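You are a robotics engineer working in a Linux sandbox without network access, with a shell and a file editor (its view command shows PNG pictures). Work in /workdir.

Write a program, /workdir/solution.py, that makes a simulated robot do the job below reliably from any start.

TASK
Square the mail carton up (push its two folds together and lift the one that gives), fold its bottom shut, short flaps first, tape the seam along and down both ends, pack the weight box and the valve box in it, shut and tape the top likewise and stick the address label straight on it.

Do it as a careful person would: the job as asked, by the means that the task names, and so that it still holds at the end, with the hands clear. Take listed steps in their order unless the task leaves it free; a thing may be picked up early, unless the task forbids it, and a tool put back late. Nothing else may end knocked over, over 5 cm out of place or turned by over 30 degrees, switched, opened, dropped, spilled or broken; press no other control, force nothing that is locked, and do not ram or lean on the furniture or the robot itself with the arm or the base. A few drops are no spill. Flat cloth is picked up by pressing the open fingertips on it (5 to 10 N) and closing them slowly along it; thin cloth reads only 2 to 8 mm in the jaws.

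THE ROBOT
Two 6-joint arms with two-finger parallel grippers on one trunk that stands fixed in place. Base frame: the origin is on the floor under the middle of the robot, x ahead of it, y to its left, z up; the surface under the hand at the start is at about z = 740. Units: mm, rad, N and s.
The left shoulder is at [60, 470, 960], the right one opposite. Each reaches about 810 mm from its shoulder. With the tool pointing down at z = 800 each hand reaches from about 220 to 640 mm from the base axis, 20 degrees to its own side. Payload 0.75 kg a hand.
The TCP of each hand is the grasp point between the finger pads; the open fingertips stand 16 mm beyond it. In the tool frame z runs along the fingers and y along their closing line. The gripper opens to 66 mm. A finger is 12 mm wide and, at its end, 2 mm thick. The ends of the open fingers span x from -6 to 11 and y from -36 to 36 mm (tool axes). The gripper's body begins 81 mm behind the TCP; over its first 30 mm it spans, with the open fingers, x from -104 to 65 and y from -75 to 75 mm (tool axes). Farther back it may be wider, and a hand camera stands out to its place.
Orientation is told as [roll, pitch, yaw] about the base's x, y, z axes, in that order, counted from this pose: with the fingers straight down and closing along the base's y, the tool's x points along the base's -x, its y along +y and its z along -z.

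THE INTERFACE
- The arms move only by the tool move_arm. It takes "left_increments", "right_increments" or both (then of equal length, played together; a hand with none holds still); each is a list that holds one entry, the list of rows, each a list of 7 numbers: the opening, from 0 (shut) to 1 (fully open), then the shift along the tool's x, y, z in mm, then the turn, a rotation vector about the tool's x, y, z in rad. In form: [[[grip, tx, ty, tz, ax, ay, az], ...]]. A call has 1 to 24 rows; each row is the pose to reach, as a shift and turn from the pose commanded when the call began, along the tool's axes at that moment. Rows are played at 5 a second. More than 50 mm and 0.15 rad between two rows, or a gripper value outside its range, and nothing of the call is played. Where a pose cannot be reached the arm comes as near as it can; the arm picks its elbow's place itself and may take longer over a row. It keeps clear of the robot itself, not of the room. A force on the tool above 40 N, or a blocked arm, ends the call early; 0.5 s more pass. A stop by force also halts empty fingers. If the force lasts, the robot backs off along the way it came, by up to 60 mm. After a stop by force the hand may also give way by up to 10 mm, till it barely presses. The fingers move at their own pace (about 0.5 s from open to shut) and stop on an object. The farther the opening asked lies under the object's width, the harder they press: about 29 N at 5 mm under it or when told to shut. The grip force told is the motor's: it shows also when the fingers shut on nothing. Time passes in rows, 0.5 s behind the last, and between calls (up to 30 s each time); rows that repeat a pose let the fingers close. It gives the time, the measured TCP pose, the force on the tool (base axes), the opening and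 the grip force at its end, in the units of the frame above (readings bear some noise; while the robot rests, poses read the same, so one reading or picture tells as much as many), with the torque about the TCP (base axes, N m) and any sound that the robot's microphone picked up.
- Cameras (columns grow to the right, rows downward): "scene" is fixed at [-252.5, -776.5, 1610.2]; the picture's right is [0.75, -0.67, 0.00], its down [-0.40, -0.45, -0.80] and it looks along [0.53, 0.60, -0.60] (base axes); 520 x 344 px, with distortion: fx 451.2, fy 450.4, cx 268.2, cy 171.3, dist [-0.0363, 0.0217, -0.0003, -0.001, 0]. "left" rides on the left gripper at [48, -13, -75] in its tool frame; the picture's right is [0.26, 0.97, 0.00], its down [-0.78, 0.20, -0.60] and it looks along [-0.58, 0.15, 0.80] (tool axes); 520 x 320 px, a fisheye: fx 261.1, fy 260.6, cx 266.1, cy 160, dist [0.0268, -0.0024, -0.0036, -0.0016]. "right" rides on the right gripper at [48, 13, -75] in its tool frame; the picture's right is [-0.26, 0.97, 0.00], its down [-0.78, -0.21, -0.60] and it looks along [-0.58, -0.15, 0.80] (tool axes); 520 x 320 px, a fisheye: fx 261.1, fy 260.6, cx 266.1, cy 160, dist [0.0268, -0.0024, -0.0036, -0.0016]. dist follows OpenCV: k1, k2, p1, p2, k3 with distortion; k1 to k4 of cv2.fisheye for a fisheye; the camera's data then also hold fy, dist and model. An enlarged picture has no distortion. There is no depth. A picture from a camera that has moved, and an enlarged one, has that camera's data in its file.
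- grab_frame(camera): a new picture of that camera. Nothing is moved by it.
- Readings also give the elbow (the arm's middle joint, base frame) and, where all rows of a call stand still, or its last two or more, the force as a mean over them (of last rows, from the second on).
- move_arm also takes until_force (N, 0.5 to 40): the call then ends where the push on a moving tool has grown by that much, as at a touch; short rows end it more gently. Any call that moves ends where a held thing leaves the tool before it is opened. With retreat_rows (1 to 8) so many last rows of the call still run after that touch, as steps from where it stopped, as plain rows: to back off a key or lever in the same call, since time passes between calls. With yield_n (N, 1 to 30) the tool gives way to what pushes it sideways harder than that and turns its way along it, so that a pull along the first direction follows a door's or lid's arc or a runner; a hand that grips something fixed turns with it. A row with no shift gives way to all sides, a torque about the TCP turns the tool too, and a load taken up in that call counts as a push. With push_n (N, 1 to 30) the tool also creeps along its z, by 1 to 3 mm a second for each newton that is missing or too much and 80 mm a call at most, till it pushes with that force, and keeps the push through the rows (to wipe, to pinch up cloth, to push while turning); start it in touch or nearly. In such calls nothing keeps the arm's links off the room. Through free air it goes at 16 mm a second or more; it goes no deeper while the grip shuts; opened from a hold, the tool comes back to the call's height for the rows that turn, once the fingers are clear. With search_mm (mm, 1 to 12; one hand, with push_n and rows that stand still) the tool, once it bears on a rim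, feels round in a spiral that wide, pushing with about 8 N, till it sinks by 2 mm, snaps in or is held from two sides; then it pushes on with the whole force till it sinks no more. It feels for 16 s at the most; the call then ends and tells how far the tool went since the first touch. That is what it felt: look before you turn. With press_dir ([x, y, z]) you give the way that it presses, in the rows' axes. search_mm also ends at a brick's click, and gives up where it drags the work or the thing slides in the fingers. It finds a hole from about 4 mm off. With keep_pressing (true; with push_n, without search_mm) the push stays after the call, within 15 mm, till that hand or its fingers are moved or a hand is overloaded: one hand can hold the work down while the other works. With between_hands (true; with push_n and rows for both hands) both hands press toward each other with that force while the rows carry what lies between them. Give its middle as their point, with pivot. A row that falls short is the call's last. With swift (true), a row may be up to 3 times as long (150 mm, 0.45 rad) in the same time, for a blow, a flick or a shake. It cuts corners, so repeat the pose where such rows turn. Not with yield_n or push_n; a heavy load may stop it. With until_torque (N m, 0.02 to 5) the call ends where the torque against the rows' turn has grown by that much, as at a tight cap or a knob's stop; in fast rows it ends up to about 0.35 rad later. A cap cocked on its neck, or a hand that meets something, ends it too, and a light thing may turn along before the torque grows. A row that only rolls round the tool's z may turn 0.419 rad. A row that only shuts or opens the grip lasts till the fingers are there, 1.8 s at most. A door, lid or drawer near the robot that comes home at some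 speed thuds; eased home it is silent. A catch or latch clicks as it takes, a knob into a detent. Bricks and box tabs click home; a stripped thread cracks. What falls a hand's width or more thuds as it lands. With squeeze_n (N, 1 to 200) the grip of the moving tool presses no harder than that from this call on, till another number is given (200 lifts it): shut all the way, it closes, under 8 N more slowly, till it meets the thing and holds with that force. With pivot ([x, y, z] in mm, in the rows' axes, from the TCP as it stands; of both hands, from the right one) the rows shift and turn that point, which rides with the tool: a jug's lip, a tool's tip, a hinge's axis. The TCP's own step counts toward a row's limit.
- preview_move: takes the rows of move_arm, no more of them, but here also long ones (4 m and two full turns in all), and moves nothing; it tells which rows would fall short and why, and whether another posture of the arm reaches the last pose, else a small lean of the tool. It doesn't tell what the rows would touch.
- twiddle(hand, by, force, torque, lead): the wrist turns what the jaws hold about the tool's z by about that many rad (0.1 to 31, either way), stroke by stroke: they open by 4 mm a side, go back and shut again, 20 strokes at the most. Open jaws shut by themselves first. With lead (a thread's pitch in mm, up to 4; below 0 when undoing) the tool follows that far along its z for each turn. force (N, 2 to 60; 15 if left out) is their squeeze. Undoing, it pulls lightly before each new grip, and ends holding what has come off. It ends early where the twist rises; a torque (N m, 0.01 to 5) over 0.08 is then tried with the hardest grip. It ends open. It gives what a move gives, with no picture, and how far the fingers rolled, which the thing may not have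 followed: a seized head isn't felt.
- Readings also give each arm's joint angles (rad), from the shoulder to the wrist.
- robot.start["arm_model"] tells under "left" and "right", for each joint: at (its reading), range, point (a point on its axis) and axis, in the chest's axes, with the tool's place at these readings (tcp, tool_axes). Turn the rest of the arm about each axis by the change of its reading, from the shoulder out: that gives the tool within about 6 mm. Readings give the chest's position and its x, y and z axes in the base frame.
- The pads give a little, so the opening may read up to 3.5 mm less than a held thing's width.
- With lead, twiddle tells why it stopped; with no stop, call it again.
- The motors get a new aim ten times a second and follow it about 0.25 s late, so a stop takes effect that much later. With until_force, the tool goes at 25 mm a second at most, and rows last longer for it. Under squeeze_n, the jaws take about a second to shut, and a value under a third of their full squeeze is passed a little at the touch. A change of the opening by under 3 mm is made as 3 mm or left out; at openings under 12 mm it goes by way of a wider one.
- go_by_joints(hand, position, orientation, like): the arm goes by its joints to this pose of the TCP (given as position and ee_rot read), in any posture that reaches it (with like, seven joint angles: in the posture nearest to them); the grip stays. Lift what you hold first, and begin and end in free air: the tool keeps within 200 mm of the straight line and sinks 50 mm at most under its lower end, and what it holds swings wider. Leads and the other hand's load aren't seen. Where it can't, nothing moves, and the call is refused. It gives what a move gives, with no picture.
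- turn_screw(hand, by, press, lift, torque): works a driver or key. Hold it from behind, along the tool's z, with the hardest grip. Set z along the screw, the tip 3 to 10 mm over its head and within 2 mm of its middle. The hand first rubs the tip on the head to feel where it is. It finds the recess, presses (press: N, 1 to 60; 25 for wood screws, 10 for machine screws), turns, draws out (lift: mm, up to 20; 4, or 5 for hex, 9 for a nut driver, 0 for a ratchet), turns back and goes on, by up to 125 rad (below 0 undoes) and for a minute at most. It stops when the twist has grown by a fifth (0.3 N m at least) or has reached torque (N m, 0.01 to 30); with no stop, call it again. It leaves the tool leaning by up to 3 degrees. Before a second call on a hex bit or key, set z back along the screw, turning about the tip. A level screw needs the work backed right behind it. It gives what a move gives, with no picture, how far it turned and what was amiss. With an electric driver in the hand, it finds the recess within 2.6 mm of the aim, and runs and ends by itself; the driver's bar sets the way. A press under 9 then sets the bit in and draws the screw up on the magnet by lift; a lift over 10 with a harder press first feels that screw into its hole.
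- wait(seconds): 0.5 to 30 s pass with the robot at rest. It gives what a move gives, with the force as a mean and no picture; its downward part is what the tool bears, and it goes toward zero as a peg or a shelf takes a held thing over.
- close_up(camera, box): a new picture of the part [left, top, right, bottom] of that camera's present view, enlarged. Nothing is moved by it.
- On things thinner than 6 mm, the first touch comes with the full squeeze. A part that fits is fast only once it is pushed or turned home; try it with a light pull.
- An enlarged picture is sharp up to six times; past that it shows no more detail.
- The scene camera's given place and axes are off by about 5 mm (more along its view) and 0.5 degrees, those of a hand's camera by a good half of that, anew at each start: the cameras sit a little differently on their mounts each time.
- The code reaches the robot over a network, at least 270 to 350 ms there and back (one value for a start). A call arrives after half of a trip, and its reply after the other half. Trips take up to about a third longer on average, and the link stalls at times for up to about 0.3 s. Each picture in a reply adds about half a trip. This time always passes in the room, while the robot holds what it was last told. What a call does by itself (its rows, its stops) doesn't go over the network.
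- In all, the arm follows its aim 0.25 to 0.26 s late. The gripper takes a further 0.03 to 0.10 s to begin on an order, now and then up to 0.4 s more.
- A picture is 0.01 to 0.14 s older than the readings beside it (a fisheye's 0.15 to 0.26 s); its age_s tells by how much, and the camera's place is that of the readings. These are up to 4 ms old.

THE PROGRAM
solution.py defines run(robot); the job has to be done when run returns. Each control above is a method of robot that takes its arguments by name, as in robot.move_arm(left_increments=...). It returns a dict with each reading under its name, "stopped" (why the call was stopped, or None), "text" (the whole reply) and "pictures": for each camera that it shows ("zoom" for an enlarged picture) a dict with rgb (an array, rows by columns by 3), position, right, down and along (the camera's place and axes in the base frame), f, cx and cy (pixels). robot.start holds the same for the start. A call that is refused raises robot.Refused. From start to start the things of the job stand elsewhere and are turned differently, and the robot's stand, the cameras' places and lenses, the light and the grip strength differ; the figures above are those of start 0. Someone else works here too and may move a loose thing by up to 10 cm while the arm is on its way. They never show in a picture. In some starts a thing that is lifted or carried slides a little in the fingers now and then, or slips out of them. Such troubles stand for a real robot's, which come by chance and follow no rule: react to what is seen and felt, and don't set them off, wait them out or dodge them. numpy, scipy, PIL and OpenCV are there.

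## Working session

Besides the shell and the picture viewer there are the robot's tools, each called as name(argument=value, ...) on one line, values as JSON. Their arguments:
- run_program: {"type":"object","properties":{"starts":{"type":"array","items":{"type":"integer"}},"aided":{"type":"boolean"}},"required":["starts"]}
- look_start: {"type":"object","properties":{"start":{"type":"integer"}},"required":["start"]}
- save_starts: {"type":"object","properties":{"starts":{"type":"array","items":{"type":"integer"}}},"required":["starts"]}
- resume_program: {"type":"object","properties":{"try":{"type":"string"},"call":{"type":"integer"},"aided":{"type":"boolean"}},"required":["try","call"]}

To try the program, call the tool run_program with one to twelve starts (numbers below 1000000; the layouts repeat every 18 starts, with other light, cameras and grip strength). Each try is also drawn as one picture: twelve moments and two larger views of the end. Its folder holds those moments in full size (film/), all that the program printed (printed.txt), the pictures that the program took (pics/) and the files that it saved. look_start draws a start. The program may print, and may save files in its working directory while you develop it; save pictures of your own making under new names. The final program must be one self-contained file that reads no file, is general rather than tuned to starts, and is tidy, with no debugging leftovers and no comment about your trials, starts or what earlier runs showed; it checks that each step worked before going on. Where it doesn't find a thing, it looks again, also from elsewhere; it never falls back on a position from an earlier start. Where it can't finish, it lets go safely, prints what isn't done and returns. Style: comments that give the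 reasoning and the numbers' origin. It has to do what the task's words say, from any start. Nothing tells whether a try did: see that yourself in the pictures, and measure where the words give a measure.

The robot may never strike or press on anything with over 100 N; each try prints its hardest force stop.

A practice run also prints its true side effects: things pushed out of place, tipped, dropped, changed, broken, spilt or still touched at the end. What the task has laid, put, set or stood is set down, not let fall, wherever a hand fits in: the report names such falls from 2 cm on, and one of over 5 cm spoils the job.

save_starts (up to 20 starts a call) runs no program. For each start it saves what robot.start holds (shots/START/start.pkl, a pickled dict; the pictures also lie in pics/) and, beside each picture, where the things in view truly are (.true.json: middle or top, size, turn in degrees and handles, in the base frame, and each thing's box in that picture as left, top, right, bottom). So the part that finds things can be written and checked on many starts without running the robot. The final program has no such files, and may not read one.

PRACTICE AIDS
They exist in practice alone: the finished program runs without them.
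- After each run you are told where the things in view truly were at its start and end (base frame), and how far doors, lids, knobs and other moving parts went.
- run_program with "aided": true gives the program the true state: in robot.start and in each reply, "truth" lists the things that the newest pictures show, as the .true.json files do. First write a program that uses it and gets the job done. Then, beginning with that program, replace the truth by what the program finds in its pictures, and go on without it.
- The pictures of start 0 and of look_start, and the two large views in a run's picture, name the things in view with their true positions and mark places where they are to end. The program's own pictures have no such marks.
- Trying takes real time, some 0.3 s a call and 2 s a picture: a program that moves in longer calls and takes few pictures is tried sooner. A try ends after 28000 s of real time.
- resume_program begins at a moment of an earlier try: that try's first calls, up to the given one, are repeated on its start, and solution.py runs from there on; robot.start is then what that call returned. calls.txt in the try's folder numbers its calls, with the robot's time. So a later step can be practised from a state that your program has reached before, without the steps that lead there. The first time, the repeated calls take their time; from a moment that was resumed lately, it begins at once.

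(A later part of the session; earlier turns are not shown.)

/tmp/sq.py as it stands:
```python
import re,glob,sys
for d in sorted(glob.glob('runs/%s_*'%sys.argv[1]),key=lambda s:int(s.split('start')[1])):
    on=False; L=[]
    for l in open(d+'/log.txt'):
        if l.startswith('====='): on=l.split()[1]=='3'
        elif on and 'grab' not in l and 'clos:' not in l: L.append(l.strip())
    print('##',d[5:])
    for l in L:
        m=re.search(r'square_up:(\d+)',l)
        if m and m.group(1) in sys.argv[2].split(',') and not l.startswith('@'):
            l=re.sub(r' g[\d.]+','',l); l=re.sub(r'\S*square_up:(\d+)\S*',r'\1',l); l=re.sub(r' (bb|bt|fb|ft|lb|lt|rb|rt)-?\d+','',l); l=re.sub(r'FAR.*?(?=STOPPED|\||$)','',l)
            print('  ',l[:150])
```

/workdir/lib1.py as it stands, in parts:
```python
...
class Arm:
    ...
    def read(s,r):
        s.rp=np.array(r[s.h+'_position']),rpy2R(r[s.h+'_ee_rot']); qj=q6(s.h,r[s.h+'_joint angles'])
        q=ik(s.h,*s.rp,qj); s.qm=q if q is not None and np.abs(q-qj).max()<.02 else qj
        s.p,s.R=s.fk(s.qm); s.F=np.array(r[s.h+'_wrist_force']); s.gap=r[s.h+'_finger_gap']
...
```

run_program(starts=[18,35,25,24,31,26,30,19], aided=true)

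```text
start 18: the program ran to its end; ended at 448 s after 191 calls; force stops 0; side effects: none; picture: runs/081_start18/film.png
truly, at the start (base frame, mm): mail carton middle [361.0, -46.0, 742.0], turned -85.0 degrees; weight box middle [398.0, 185.0, 758.0], turned 102.0 degrees; mail carton inside top [316.0, -50.0, 828.0], turned -85.0 degrees; valve box middle [276.0, 158.0, 760.0], turned -118.0 degrees; address label middle [548.0, 103.0, 815.0], turned -57.0 degrees; label feeder middle [570.0, 117.0, 777.0], turned -57.0 degrees; mail carton left bottom flap middle [268.0, -19.0, 749.0], turned to 0.0 degrees (shut 90.0, open 0.0); mail carton front bottom flap middle [267.0, -54.0, 742.0], turned to 0.0 degrees (shut 90.0, open 0.0); mail carton left wall middle [358.0, -11.0, 749.0], turned to 2.0 degrees (shut 90.0, open 0.0); mail carton left top flap middle [447.0, -4.0, 749.0], turned to 0.0 degrees (shut 90.0, open 0.0); mail carton back bottom flap middle [280.0, -223.0, 752.0], turned to 0.0 degrees (shut 90.0, open 0.0); mail carton back wall middle [374.0, -216.0, 752.0], turned to 178.0 degrees (shut 90.0, open 0.0); mail carton front top flap middle [454.0, -39.0, 742.0], turned to 0.0 degrees (shut 90.0, open 0.0); mail carton right bottom flap middle [287.0, -258.0, 745.0], turned to -0.0 degrees (shut 90.0, open 0.0); mail carton right wall middle [377.0, -251.0, 745.0], turned to 2.0 degrees (shut 90.0, open 0.0); mail carton back top flap middle [468.0, -208.0, 752.0], turned to 0.0 degrees (shut 90.0, open 0.0)
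truly, at the end (base frame, mm): mail carton middle [363.0, -163.0, 742.0], turned -88.0 degrees; weight box middle [367.0, 233.0, 758.0], turned -180.0 degrees; valve box middle [373.0, 453.0, 760.0], turned -90.0 degrees; address label middle [548.0, 103.0, 815.0], turned -57.0 degrees; mail carton back bottom flap middle [269.0, -169.0, 915.0], turned to 0.0 degrees (shut 90.0, open 0.0); mail carton left wall middle [359.0, -43.0, 829.0], turned to 89.2 degrees (shut 90.0, open 0.0); mail carton back wall middle [363.0, -165.0, 915.0], turned to 90.8 degrees (shut 90.0, open 0.0); mail carton left bottom flap middle [269.0, -45.0, 829.0], turned to 0.0 degrees (shut 90.0, open 0.0); mail carton left top flap middle [449.0, -40.0, 829.0], turned to 0.0 degrees (shut 90.0, open 0.0); mail carton back top flap middle [457.0, -162.0, 915.0], turned to 0.1 degrees (shut 90.0, open 0.0); mail carton right bottom flap middle [277.0, -289.0, 828.0], turned to -0.0 degrees (shut 90.0, open 0.0); mail carton right wall middle [367.0, -286.0, 829.0], turned to 89.2 degrees (shut 90.0, open 0.0); mail carton front bottom flap middle [269.0, -166.0, 742.0], turned to 0.6 degrees (shut 90.0, open 0.0); mail carton right top flap middle [457.0, -283.0, 828.0], turned to -0.0 degrees (shut 90.0, open 0.0); mail carton front top flap middle [457.0, -160.0, 742.0], turned to 0.9 degrees (shut 90.0, open 0.0); label feeder middle [570.0, 117.0, 777.0], turned -57.0 degrees
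truly, parts that move: mail carton left bottom flap turns from 90 (shut) to 0 (open) degrees: 0 at the start, 0 to 0 on the way, 0 at the end; mail carton front bottom flap turns from 90 (shut) to 0 (open) degrees: 0 at the start, 0 to 0.6 on the way, 0.6 at the end; mail carton left wall turns from 90 (shut) to 0 (open) degrees: 2 at the start, 2 to 132.8 on the way, 89.2 at the end; mail carton left top flap turns from 90 (shut) to 0 (open) degrees: 0 at the start, 0 to 0 on the way, 0 at the end; mail carton back bottom flap turns from 90 (shut) to 0 (open) degrees: 0 at the start, 0 to 0 on the way, 0 at the end; mail carton back wall turns from 90 (shut) to 0 (open) degrees: 178 at the start, 47.2 to 178 on the way, 90.8 at the end; mail carton front top flap turns from 90 (shut) to 0 (open) degrees: 0 at the start, 0 to 1.1 on the way, 0.9 at the end; mail carton right bottom flap turns from 90 (shut) to 0 (open) degrees: -0 at the start, -0 to -0 on the way, -0 at the end
Trouble: dropped on purpose.
Trouble: the fold did not give.
Trouble: the fold did not give.

start 35: the program ran to its end; ended at 424 s after 164 calls; force stops 0; side effects: none; picture: runs/081_start35/film.png
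truly, at the start (base frame, mm): mail carton middle [381.0, -145.0, 742.0], turned -53.0 degrees; weight box middle [376.0, 64.0, 758.0], turned 58.0 degrees; mail carton inside top [345.0, -172.0, 828.0], turned -53.0 degrees; valve box middle [257.0, 77.0, 760.0], turned 102.0 degrees; address label middle [541.0, 78.0, 815.0], turned -89.0 degrees; mail carton back bottom flap middle [407.0, -337.0, 752.0], turned to 0.0 degrees (shut 90.0, open 0.0); mail carton back wall middle [483.0, -281.0, 752.0], turned to 178.0 degrees (shut 90.0, open 0.0); mail carton right bottom flap middle [431.0, -363.0, 745.0], turned to -0.0 degrees (shut 90.0, open 0.0); mail carton front bottom flap middle [306.0, -201.0, 742.0], turned to 0.0 degrees (shut 90.0, open 0.0); mail carton left bottom flap middle [288.0, -170.0, 749.0], turned to 0.0 degrees (shut 90.0, open 0.0); mail carton left wall middle [360.0, -117.0, 749.0], turned to 2.0 degrees (shut 90.0, open 0.0); mail carton back top flap middle [558.0, -226.0, 752.0], turned to 0.0 degrees (shut 90.0, open 0.0); mail carton front top flap middle [457.0, -89.0, 742.0], turned to 0.0 degrees (shut 90.0, open 0.0); mail carton left top flap middle [433.0, -63.0, 749.0], turned to 0.0 degrees (shut 90.0, open 0.0); label feeder middle [567.0, 79.0, 777.0], turned -89.0 degrees; red tape gun middle [477.0, -543.0, 769.0], turned 37.0 degrees
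truly, at the end (base frame, mm): mail carton middle [385.0, -180.0, 742.0], turned -78.0 degrees; weight box middle [361.0, 218.0, 758.0], turned 0.0 degrees; valve box middle [363.0, 395.0, 760.0], turned 91.0 degrees; address label middle [541.0, 78.0, 815.0], turned -89.0 degrees; mail carton back bottom flap middle [292.0, -194.0, 915.0], turned to 0.0 degrees (shut 90.0, open 0.0); mail carton left bottom flap middle [271.0, -77.0, 829.0], turned to 0.0 degrees (shut 90.0, open 0.0); mail carton back wall middle [384.0, -175.0, 915.0], turned to 88.4 degrees (shut 90.0, open 0.0); mail carton left wall middle [359.0, -58.0, 829.0], turned to 91.7 degrees (shut 90.0, open 0.0); mail carton right bottom flap middle [322.0, -315.0, 829.0], turned to -0.0 degrees (shut 90.0, open 0.0); mail carton left top flap middle [447.0, -40.0, 829.0], turned to 0.0 degrees (shut 90.0, open 0.0); mail carton back top flap middle [476.0, -156.0, 915.0], turned to 0.1 degrees (shut 90.0, open 0.0); mail carton right wall middle [410.0, -297.0, 829.0], turned to 91.7 degrees (shut 90.0, open 0.0); mail carton front bottom flap middle [293.0, -199.0, 742.0], turned to 0.5 degrees (shut 90.0, open 0.0); mail carton right top flap middle [498.0, -278.0, 829.0], turned to -0.0 degrees (shut 90.0, open 0.0); mail carton front top flap middle [477.0, -161.0, 742.0], turned to 0.9 degrees (shut 90.0, open 0.0); label feeder middle [567.0, 79.0, 777.0], turned -89.0 degrees
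truly, parts that move: mail carton back bottom flap turns from 90 (shut) to 0 (open) degrees: 0 at the start, 0 to 0 on the way, 0 at the end; mail carton back wall turns from 90 (shut) to 0 (open) degrees: 178 at the start, 45 to 178 on the way, 88.4 at the end; mail carton right bottom flap turns from 90 (shut) to 0 (open) degrees: -0 at the start, -0 to -0 on the way, -0 at the end; mail carton front bottom flap turns from 90 (shut) to 0 (open) degrees: 0 at the start, 0 to 0.5 on the way, 0.5 at the end; mail carton left bottom flap turns from 90 (shut) to 0 (open) degrees: 0 at the start, 0 to 0 on the way, 0 at the end; mail carton left wall turns from 90 (shut) to 0 (open) degrees: 2 at the start, 2 to 135 on the way, 91.7 at the end; mail carton back top flap turns from 90 (shut) to 0 (open) degrees: 0 at the start, 0 to 0.1 on the way, 0.1 at the end; mail carton front top flap turns from 90 (shut) to 0 (open) degrees: 0 at the start, 0 to 1.1 on the way, 0.9 at the end
Trouble: dropped on purpose.

start 25: the program ran to its end; ended at 389 s after 178 calls; force stops 0; side effects: none; picture: runs/081_start25/film.png
truly, at the start (base frame, mm): mail carton middle [413.0, -110.0, 742.0], turned -93.0 degrees; weight box middle [408.0, 106.0, 758.0], turned 16.0 degrees; mail carton inside top [369.0, -108.0, 828.0], turned -93.0 degrees; valve box middle [266.0, 86.0, 760.0], turned -86.0 degrees; address label middle [528.0, 152.0, 815.0], turned -94.0 degrees; mail carton back bottom flap middle [311.0, -275.0, 752.0], turned to 0.0 degrees (shut 90.0, open 0.0); mail carton back wall middle [405.0, -280.0, 752.0], turned to 178.0 degrees (shut 90.0, open 0.0); mail carton front bottom flap middle [320.0, -105.0, 742.0], turned to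 0.0 degrees (shut 90.0, open 0.0); mail carton left bottom flap middle [325.0, -70.0, 749.0], turned to 0.0 degrees (shut 90.0, open 0.0); mail carton back top flap middle [499.0, -284.0, 752.0], turned to 0.0 degrees (shut 90.0, open 0.0); mail carton left wall middle [415.0, -75.0, 749.0], turned to 2.0 degrees (shut 90.0, open 0.0); mail carton front top flap middle [507.0, -115.0, 742.0], turned to 0.0 degrees (shut 90.0, open 0.0); mail carton left top flap middle [505.0, -79.0, 749.0], turned to 0.0 degrees (shut 90.0, open 0.0); label feeder middle [554.0, 150.0, 777.0], turned -94.0 degrees; red tape gun middle [419.0, -546.0, 769.0], turned 23.0 degrees
truly, at the end (base frame, mm): mail carton middle [387.0, -210.0, 742.0], turned -94.0 degrees; mail carton inside top [342.0, -207.0, 828.0], turned -94.0 degrees; address label middle [528.0, 152.0, 815.0], turned -94.0 degrees; red tape gun middle [419.0, -546.0, 769.0], turned 23.0 degrees; mail carton back wall middle [377.0, -367.0, 810.0], turned to 157.6 degrees (shut 90.0, open 0.0); mail carton back bottom flap middle [284.0, -361.0, 810.0], turned to 0.1 degrees (shut 90.0, open 0.0); mail carton right wall middle [375.0, -409.0, 774.0], turned to 22.4 degrees (shut 90.0, open 0.0); mail carton right bottom flap middle [285.0, -403.0, 774.0], turned to -0.0 degrees (shut 90.0, open 0.0); mail carton back top flap middle [471.0, -372.0, 810.0], turned to 0.1 degrees (shut 90.0, open 0.0); mail carton right top flap middle [465.0, -414.0, 774.0], turned to -0.0 degrees (shut 90.0, open 0.0); label feeder middle [554.0, 150.0, 777.0], turned -94.0 degrees
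truly, parts that move: mail carton back bottom flap turns from 90 (shut) to 0 (open) degrees: 0 at the start, 0 to 0.1 on the way, 0.1 at the end; mail carton back wall turns from 90 (shut) to 0 (open) degrees: 178 at the start, 90.9 to 178 on the way, 157.6 at the end; mail carton front bottom flap turns from 90 (shut) to 0 (open) degrees: 0 at the start, 0 to 0 on the way, 0 at the end; mail carton left bottom flap turns from 90 (shut) to 0 (open) degrees: 0 at the start, 0 to 0 on the way, -0 at the end; mail carton back top flap turns from 90 (shut) to 0 (open) degrees: 0 at the start, 0 to 0.1 on the way, 0.1 at the end; mail carton left wall turns from 90 (shut) to 0 (open) degrees: 2 at the start, 2 to 89.1 on the way, 22.4 at the end; mail carton front top flap turns from 90 (shut) to 0 (open) degrees: 0 at the start, 0 to 0.1 on the way, 0.1 at the end; mail carton left top flap turns from 90 (shut) to 0 (open) degrees: 0 at the start, 0 to 0 on the way, 0 at the end
Trouble: dropped on purpose.
Trouble: the fold did not give.
Trouble: a place is out of reach.
Trouble: a place is out of reach.
Trouble: a place is out of reach.

start 24: the program ran to its end; ended at 463 s after 230 calls; force stops 0; side effects: none; picture: runs/081_start24/film.png
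truly, at the start (base frame, mm): mail carton middle [390.0, -215.0, 742.0], turned -90.0 degrees; weight box middle [355.0, 58.0, 758.0], turned 87.0 degrees; mail carton inside top [345.0, -215.0, 828.0], turned -90.0 degrees; valve box middle [280.0, 20.0, 760.0], turned -86.0 degrees; address label middle [515.0, 30.0, 815.0], turned -90.0 degrees; mail carton back wall middle [390.0, -385.0, 752.0], turned to 178.0 degrees (shut 90.0, open 0.0); mail carton back top flap middle [484.0, -385.0, 752.0], turned to 0.0 degrees (shut 90.0, open 0.0); mail carton right wall middle [390.0, -420.0, 745.0], turned to 2.0 degrees (shut 90.0, open 0.0); mail carton right top flap middle [480.0, -420.0, 745.0], turned to -0.0 degrees (shut 90.0, open 0.0); mail carton back bottom flap middle [296.0, -385.0, 752.0], turned to 0.0 degrees (shut 90.0, open 0.0); mail carton right bottom flap middle [300.0, -420.0, 745.0], turned to -0.0 degrees (shut 90.0, open 0.0); mail carton front top flap middle [484.0, -215.0, 742.0], turned to 0.0 degrees (shut 90.0, open 0.0); mail carton left wall middle [390.0, -180.0, 749.0], turned to 2.0 degrees (shut 90.0, open 0.0); mail carton left top flap middle [480.0, -180.0, 749.0], turned to 0.0 degrees (shut 90.0, open 0.0); mail carton front bottom flap middle [296.0, -215.0, 742.0], turned to 0.0 degrees (shut 90.0, open 0.0); mail carton left bottom flap middle [300.0, -180.0, 749.0], turned to 0.0 degrees (shut 90.0, open 0.0)
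truly, at the end (base frame, mm): mail carton middle [402.0, -236.0, 742.0], turned -85.0 degrees; weight box middle [427.0, 219.0, 758.0], turned 90.0 degrees; mail carton inside top [358.0, -240.0, 828.0], turned -85.0 degrees; valve box middle [297.0, 314.0, 760.0], turned -89.0 degrees; address label middle [515.0, 30.0, 815.0], turned -90.0 degrees; mail carton back bottom flap middle [322.0, -397.0, 819.0], turned to 0.4 degrees (shut 90.0, open 0.0); mail carton right bottom flap middle [330.0, -441.0, 779.0], turned to -0.1 degrees (shut 90.0, open 0.0); red tape gun middle [364.0, -656.0, 769.0], turned 10.0 degrees; mail carton back wall middle [416.0, -389.0, 819.0], turned to 154.3 degrees (shut 90.0, open 0.0); mail carton right wall middle [419.0, -433.0, 779.0], turned to 25.7 degrees (shut 90.0, open 0.0); mail carton back top flap middle [509.0, -381.0, 819.0], turned to 0.0 degrees (shut 90.0, open 0.0); mail carton right top flap middle [509.0, -425.0, 779.0], turned to -0.0 degrees (shut 90.0, open 0.0); mail carton front bottom flap middle [309.0, -244.0, 742.0], turned to 0.5 degrees (shut 90.0, open 0.0)
truly, parts that move: mail carton back wall turns from 90 (shut) to 0 (open) degrees: 178 at the start, 87.8 to 178 on the way, 154.3 at the end; mail carton back top flap turns from 90 (shut) to 0 (open) degrees: 0 at the start, 0 to 0 on the way, 0 at the end; mail carton right wall turns from 90 (shut) to 0 (open) degrees: 2 at the start, 2 to 92.2 on the way, 25.7 at the end; mail carton right top flap turns from 90 (shut) to 0 (open) degrees: -0 at the start, -0 to -0 on the way, -0 at the end; mail carton back bottom flap turns from 90 (shut) to 0 (open) degrees: 0 at the start, 0 to 0.5 on the way, 0.4 at the end; mail carton right bottom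 flap turns from 90 (shut) to 0 (open) degrees: -0 at the start, -0.1 to -0 on the way, -0.1 at the end; mail carton front top flap turns from 90 (shut) to 0 (open) degrees: 0 at the start, 0 to 1 on the way, 1 at the end; mail carton left wall turns from 90 (shut) to 0 (open) degrees: 2 at the start, 2 to 92.2 on the way, 25.7 at the end
Trouble: dropped on purpose.
Trouble: a place is out of reach.
Trouble: a place is out of reach.
Trouble: a place is out of reach.
Trouble: a place is out of reach.

start 31: the program ran to its end; ended at 219 s after 92 calls; force stops 0; side effects: none; picture: runs/081_start31/film.png
truly, at the start (base frame, mm): mail carton middle [414.0, 18.0, 742.0], turned -109.0 degrees; weight box middle [336.0, 238.0, 758.0], turned -97.0 degrees; mail carton inside top [372.0, 32.0, 828.0], turned -109.0 degrees; valve box middle [222.0, 144.0, 760.0], turned -97.0 degrees; address label middle [439.0, 237.0, 815.0], turned -67.0 degrees; label feeder middle [463.0, 247.0, 777.0], turned -67.0 degrees; mail carton back wall middle [360.0, -143.0, 752.0], turned to 178.0 degrees (shut 90.0, open 0.0); mail carton back bottom flap middle [271.0, -113.0, 752.0], turned to 0.0 degrees (shut 90.0, open 0.0); mail carton front bottom flap middle [325.0, 48.0, 742.0], turned to 0.0 degrees (shut 90.0, open 0.0); mail carton left wall middle [425.0, 52.0, 749.0], turned to 2.0 degrees (shut 90.0, open 0.0); mail carton left bottom flap middle [340.0, 80.0, 749.0], turned to 0.0 degrees (shut 90.0, open 0.0); mail carton right wall middle [349.0, -176.0, 745.0], turned to 2.0 degrees (shut 90.0, open 0.0); mail carton right bottom flap middle [264.0, -148.0, 745.0], turned to -0.0 degrees (shut 90.0, open 0.0); mail carton back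 top flap middle [449.0, -173.0, 752.0], turned to 0.0 degrees (shut 90.0, open 0.0); mail carton front top flap middle [503.0, -12.0, 742.0], turned to 0.0 degrees (shut 90.0, open 0.0); mail carton left top flap middle [510.0, 23.0, 749.0], turned to 0.0 degrees (shut 90.0, open 0.0)
truly, at the end (base frame, mm): weight box middle [365.0, 543.0, 758.0], turned -180.0 degrees; mail carton inside top [372.0, 32.0, 828.0], turned -109.0 degrees; valve box middle [222.0, 144.0, 760.0], turned -97.0 degrees; address label middle [439.0, 237.0, 815.0], turned -68.0 degrees; red tape gun middle [337.0, -403.0, 769.0], turned 17.0 degrees; label feeder middle [463.0, 247.0, 777.0], turned -68.0 degrees
truly, parts that move: mail carton back wall turns from 90 (shut) to 0 (open) degrees: 178 at the start, 178 to 178 on the way, 178 at the end; mail carton back bottom flap turns from 90 (shut) to 0 (open) degrees: 0 at the start, 0 to 0 on the way, 0 at the end; mail carton front bottom flap turns from 90 (shut) to 0 (open) degrees: 0 at the start, 0 to 0 on the way, 0 at the end; mail carton left wall turns from 90 (shut) to 0 (open) degrees: 2 at the start, 2 to 2 on the way, 2 at the end; mail carton left bottom flap turns from 90 (shut) to 0 (open) degrees: 0 at the start, 0 to 0 on the way, 0 at the end; mail carton right wall turns from 90 (shut) to 0 (open) degrees: 2 at the start, 2 to 2 on the way, 2 at the end; mail carton right bottom flap turns from 90 (shut) to 0 (open) degrees: -0 at the start, -0 to -0 on the way, -0 at the end; mail carton back top flap turns from 90 (shut) to 0 (open) degrees: 0 at the start, 0 to 0 on the way, 0 at the end
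Trouble: there is no way to take the valve box.
Trouble: there is no way to take the valve box.
Trouble: there is no way to take the valve box.
Trouble: there is no way to take the valve box.
Trouble: there is no way to take the valve box.

start 26: the program ran to its end; ended at 372 s after 159 calls; force stops 0; side effects: none; picture: runs/081_start26/film.png
truly, at the start (base frame, mm): mail carton middle [442.0, -198.0, 742.0], turned -65.0 degrees; weight box middle [445.0, 63.0, 758.0], turned -62.0 degrees; mail carton inside top [402.0, -217.0, 828.0], turned -65.0 degrees; valve box middle [324.0, 25.0, 760.0], turned -70.0 degrees; address label middle [585.0, 51.0, 815.0], turned -75.0 degrees; mail carton left bottom flap middle [346.0, -204.0, 749.0], turned to 0.0 degrees (shut 90.0, open 0.0); mail carton front bottom flap middle [357.0, -238.0, 742.0], turned to 0.0 degrees (shut 90.0, open 0.0); mail carton left wall middle [427.0, -166.0, 749.0], turned to 2.0 degrees (shut 90.0, open 0.0); mail carton back bottom flap middle [429.0, -392.0, 752.0], turned to 0.0 degrees (shut 90.0, open 0.0); mail carton left top flap middle [509.0, -128.0, 749.0], turned to 0.0 degrees (shut 90.0, open 0.0); mail carton back wall middle [514.0, -352.0, 752.0], turned to 178.0 degrees (shut 90.0, open 0.0); mail carton front top flap middle [527.0, -159.0, 742.0], turned to 0.0 degrees (shut 90.0, open 0.0); mail carton right bottom flap middle [447.0, -422.0, 745.0], turned to -0.0 degrees (shut 90.0, open 0.0); mail carton back top flap middle [599.0, -313.0, 752.0], turned to 0.0 degrees (shut 90.0, open 0.0); label feeder middle [610.0, 58.0, 777.0], turned -75.0 degrees
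truly, at the end (base frame, mm): mail carton middle [456.0, -229.0, 742.0], turned -65.0 degrees; weight box middle [357.0, 222.0, 758.0], turned 1.0 degrees; mail carton inside top [416.0, -248.0, 828.0], turned -65.0 degrees; valve box middle [359.0, 355.0, 760.0], turned 1.0 degrees; address label middle [585.0, 51.0, 815.0], turned -75.0 degrees; red tape gun middle [456.0, -610.0, 769.0], turned -7.0 degrees; mail carton back bottom flap middle [443.0, -423.0, 752.0], turned to 0.0 degrees (shut 90.0, open 0.0); mail carton right bottom flap middle [462.0, -453.0, 745.0], turned to 0.0 degrees (shut 90.0, open 0.0); mail carton back wall middle [528.0, -383.0, 752.0], turned to 178.0 degrees (shut 90.0, open 0.0); mail carton right wall middle [543.0, -415.0, 745.0], turned to 2.0 degrees (shut 90.0, open 0.0); mail carton front bottom flap middle [371.0, -269.0, 742.0], turned to 0.0 degrees (shut 90.0, open 0.0); mail carton left bottom flap middle [360.0, -236.0, 749.0], turned to 0.1 degrees (shut 90.0, open 0.0)
truly, parts that move: mail carton left bottom flap turns from 90 (shut) to 0 (open) degrees: 0 at the start, 0 to 0.1 on the way, 0.1 at the end; mail carton front bottom flap turns from 90 (shut) to 0 (open) degrees: 0 at the start, 0 to 0 on the way, 0 at the end; mail carton left wall turns from 90 (shut) to 0 (open) degrees: 2 at the start, 2 to 2 on the way, 2 at the end; mail carton back bottom flap turns from 90 (shut) to 0 (open) degrees: 0 at the start, 0 to 0 on the way, 0 at the end; mail carton left top flap turns from 90 (shut) to 0 (open) degrees: 0 at the start, 0 to 0.1 on the way, 0.1 at the end; mail carton back wall turns from 90 (shut) to 0 (open) degrees: 178 at the start, 178 to 178 on the way, 178 at the end; mail carton front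 top flap turns from 90 (shut) to 0 (open) degrees: 0 at the start, 0 to 0 on the way, 0 at the end; mail carton right bottom flap turns from 90 (shut) to 0 (open) degrees: -0 at the start, -0 to -0 on the way, 0 at the end
Trouble: the fold did not give.
Trouble: the fold did not give.
Trouble: a place is out of reach.
Trouble: a place is out of reach.
Trouble: a place is out of reach.

start 30: the program ran to its end; ended at 518 s after 232 calls; force stops 0; side effects: none; picture: runs/081_start30/film.png
truly, at the start (base frame, mm): weight box middle [445.0, 105.0, 758.0], turned -110.0 degrees; mail carton inside top [419.0, -115.0, 828.0], turned -92.0 degrees; valve box middle [322.0, 81.0, 760.0], turned -76.0 degrees; address label middle [576.0, 208.0, 815.0], turned -75.0 degrees; mail carton front bottom flap middle [370.0, -114.0, 742.0], turned to 0.0 degrees (shut 90.0, open 0.0); mail carton left bottom flap middle [375.0, -79.0, 749.0], turned to 0.0 degrees (shut 90.0, open 0.0); mail carton back bottom flap middle [365.0, -284.0, 752.0], turned to 0.0 degrees (shut 90.0, open 0.0); mail carton left wall middle [465.0, -82.0, 749.0], turned to 2.0 degrees (shut 90.0, open 0.0); mail carton back wall middle [458.0, -286.0, 752.0], turned to 178.0 degrees (shut 90.0, open 0.0); mail carton right bottom flap middle [367.0, -319.0, 745.0], turned to -0.0 degrees (shut 90.0, open 0.0); mail carton right wall middle [457.0, -322.0, 745.0], turned to 2.0 degrees (shut 90.0, open 0.0); mail carton front top flap middle [557.0, -120.0, 742.0], turned to 0.0 degrees (shut 90.0, open 0.0); mail carton left top flap middle [555.0, -84.0, 749.0], turned to 0.0 degrees (shut 90.0, open 0.0); mail carton back top flap middle [552.0, -289.0, 752.0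], turned to 0.0 degrees (shut 90.0, open 0.0); mail carton right top flap middle [547.0, -324.0, 745.0], turned to -0.0 degrees (shut 90.0, open 0.0); label feeder middle [602.0, 215.0, 777.0], turned -75.0 degrees
truly, at the end (base frame, mm): mail carton middle [430.0, -202.0, 742.0], turned -92.0 degrees; weight box middle [362.0, 341.0, 758.0], turned -180.0 degrees; valve box middle [360.0, 517.0, 760.0], turned 1.0 degrees; address label middle [576.0, 208.0, 815.0], turned -75.0 degrees; mail carton back bottom flap middle [336.0, -197.0, 915.0], turned to 0.5 degrees (shut 90.0, open 0.0); mail carton left bottom flap middle [345.0, -76.0, 829.0], turned to 0.3 degrees (shut 90.0, open 0.0); mail carton left wall middle [435.0, -79.0, 829.0], turned to 90.4 degrees (shut 90.0, open 0.0); mail carton back wall middle [430.0, -200.0, 915.0], turned to 89.6 degrees (shut 90.0, open 0.0); mail carton left top flap middle [525.0, -83.0, 829.0], turned to 0.0 degrees (shut 90.0, open 0.0); mail carton right bottom flap middle [335.0, -319.0, 829.0], turned to -0.1 degrees (shut 90.0, open 0.0); mail carton back top flap middle [524.0, -204.0, 915.0], turned to 0.0 degrees (shut 90.0, open 0.0); mail carton right wall middle [425.0, -323.0, 829.0], turned to 90.4 degrees (shut 90.0, open 0.0); mail carton front bottom flap middle [336.0, -198.0, 742.0], turned to 0.8 degrees (shut 90.0, open 0.0); mail carton front top flap middle [524.0, -206.0, 742.0], turned to 0.4 degrees (shut 90.0, open 0.0); mail carton right top flap middle [515.0, -327.0, 829.0], turned to -0.0 degrees (shut 90.0, open 0.0); label feeder middle [602.0, 215.0, 777.0], turned -75.0 degrees
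truly, parts that move: mail carton front bottom flap turns from 90 (shut) to 0 (open) degrees: 0 at the start, 0 to 0.9 on the way, 0.8 at the end; mail carton left bottom flap turns from 90 (shut) to 0 (open) degrees: 0 at the start, 0 to 0.3 on the way, 0.3 at the end; mail carton back bottom flap turns from 90 (shut) to 0 (open) degrees: 0 at the start, 0 to 0.5 on the way, 0.5 at the end; mail carton left wall turns from 90 (shut) to 0 (open) degrees: 2 at the start, 2 to 133.4 on the way, 90.4 at the end; mail carton back wall turns from 90 (shut) to 0 (open) degrees: 178 at the start, 46.6 to 178 on the way, 89.6 at the end; mail carton right bottom flap turns from 90 (shut) to 0 (open) degrees: -0 at the start, -0.1 to -0 on the way, -0.1 at the end; mail carton right wall turns from 90 (shut) to 0 (open) degrees: 2 at the start, 2 to 133.4 on the way, 90.4 at the end; mail carton front top flap turns from 90 (shut) to 0 (open) degrees: 0 at the start, 0 to 0.5 on the way, 0.4 at the end
Trouble: the weight box has moved.
Trouble: dropped on purpose.
Trouble: the fold did not give.
Trouble: the fold did not give.

start 19: the program ran to its end; ended at 460 s after 191 calls; force stops 0; side effects: none; picture: runs/081_start19/film.png
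truly, at the start (base frame, mm): mail carton middle [390.0, -115.0, 742.0], turned -90.0 degrees; weight box middle [392.0, 224.0, 758.0], turned 154.0 degrees; mail carton inside top [345.0, -115.0, 828.0], turned -90.0 degrees; valve box middle [342.0, 80.0, 760.0], turned 106.0 degrees; address label middle [515.0, 130.0, 815.0], turned -90.0 degrees; mail carton back wall middle [390.0, -285.0, 752.0], turned to 178.0 degrees (shut 90.0, open 0.0); label feeder middle [541.0, 130.0, 777.0], turned -90.0 degrees; mail carton back bottom flap middle [296.0, -285.0, 752.0], turned to 0.0 degrees (shut 90.0, open 0.0); mail carton left wall middle [390.0, -80.0, 749.0], turned to 2.0 degrees (shut 90.0, open 0.0); mail carton front bottom flap middle [296.0, -115.0, 742.0], turned to 0.0 degrees (shut 90.0, open 0.0); mail carton left bottom flap middle [300.0, -80.0, 749.0], turned to 0.0 degrees (shut 90.0, open 0.0); mail carton back top flap middle [484.0, -285.0, 752.0], turned to 0.0 degrees (shut 90.0, open 0.0); mail carton front top flap middle [484.0, -115.0, 742.0], turned to 0.0 degrees (shut 90.0, open 0.0); mail carton left top flap middle [480.0, -80.0, 749.0], turned to 0.0 degrees (shut 90.0, open 0.0); red tape gun middle [364.0, -556.0, 769.0], turned 10.0 degrees; leaflet middle [779.0, -200.0, 873.0], turned -90.0 degrees
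truly, at the end (base frame, mm): mail carton middle [356.0, -157.0, 742.0], turned -91.0 degrees; weight box middle [364.0, 262.0, 758.0], turned -179.0 degrees; valve box middle [268.0, 439.0, 760.0], turned 91.0 degrees; address label middle [515.0, 130.0, 815.0], turned -90.0 degrees; mail carton back bottom flap middle [262.0, -156.0, 915.0], turned to 0.0 degrees (shut 90.0, open 0.0); mail carton left bottom flap middle [269.0, -34.0, 829.0], turned to 0.0 degrees (shut 90.0, open 0.0); mail carton back wall middle [356.0, -159.0, 915.0], turned to 90.5 degrees (shut 90.0, open 0.0); mail carton right bottom flap middle [263.0, -278.0, 828.0], turned to -0.0 degrees (shut 90.0, open 0.0); mail carton right wall middle [353.0, -280.0, 829.0], turned to 89.5 degrees (shut 90.0, open 0.0); mail carton left wall middle [359.0, -36.0, 829.0], turned to 89.5 degrees (shut 90.0, open 0.0); mail carton back top flap middle [450.0, -161.0, 915.0], turned to 0.1 degrees (shut 90.0, open 0.0); mail carton right top flap middle [443.0, -282.0, 828.0], turned to -0.0 degrees (shut 90.0, open 0.0); mail carton front bottom flap middle [262.0, -155.0, 742.0], turned to 0.6 degrees (shut 90.0, open 0.0); mail carton left top flap middle [449.0, -38.0, 829.0], turned to 0.0 degrees (shut 90.0, open 0.0); mail carton front top flap middle [450.0, -160.0, 742.0], turned to 1.0 degrees (shut 90.0, open 0.0); red tape gun middle [364.0, -556.0, 769.0], turned 10.0 degrees
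truly, parts that move: mail carton back wall turns from 90 (shut) to 0 (open) degrees: 178 at the start, 47.1 to 178 on the way, 90.5 at the end; mail carton back bottom flap turns from 90 (shut) to 0 (open) degrees: 0 at the start, 0 to 0 on the way, 0 at the end; mail carton left wall turns from 90 (shut) to 0 (open) degrees: 2 at the start, 2 to 132.9 on the way, 89.5 at the end; mail carton front bottom flap turns from 90 (shut) to 0 (open) degrees: 0 at the start, 0 to 0.7 on the way, 0.6 at the end; mail carton left bottom flap turns from 90 (shut) to 0 (open) degrees: 0 at the start, 0 to 0 on the way, 0 at the end; mail carton back top flap turns from 90 (shut) to 0 (open) degrees: 0 at the start, 0 to 0.1 on the way, 0.1 at the end; mail carton front top flap turns from 90 (shut) to 0 (open) degrees: 0 at the start, 0 to 1.1 on the way, 1 at the end; mail carton left top flap turns from 90 (shut) to 0 (open) degrees: 0 at the start, 0 to 0 on the way, 0 at the end
Trouble: dropped on purpose.
Trouble: the fold did not give.
```

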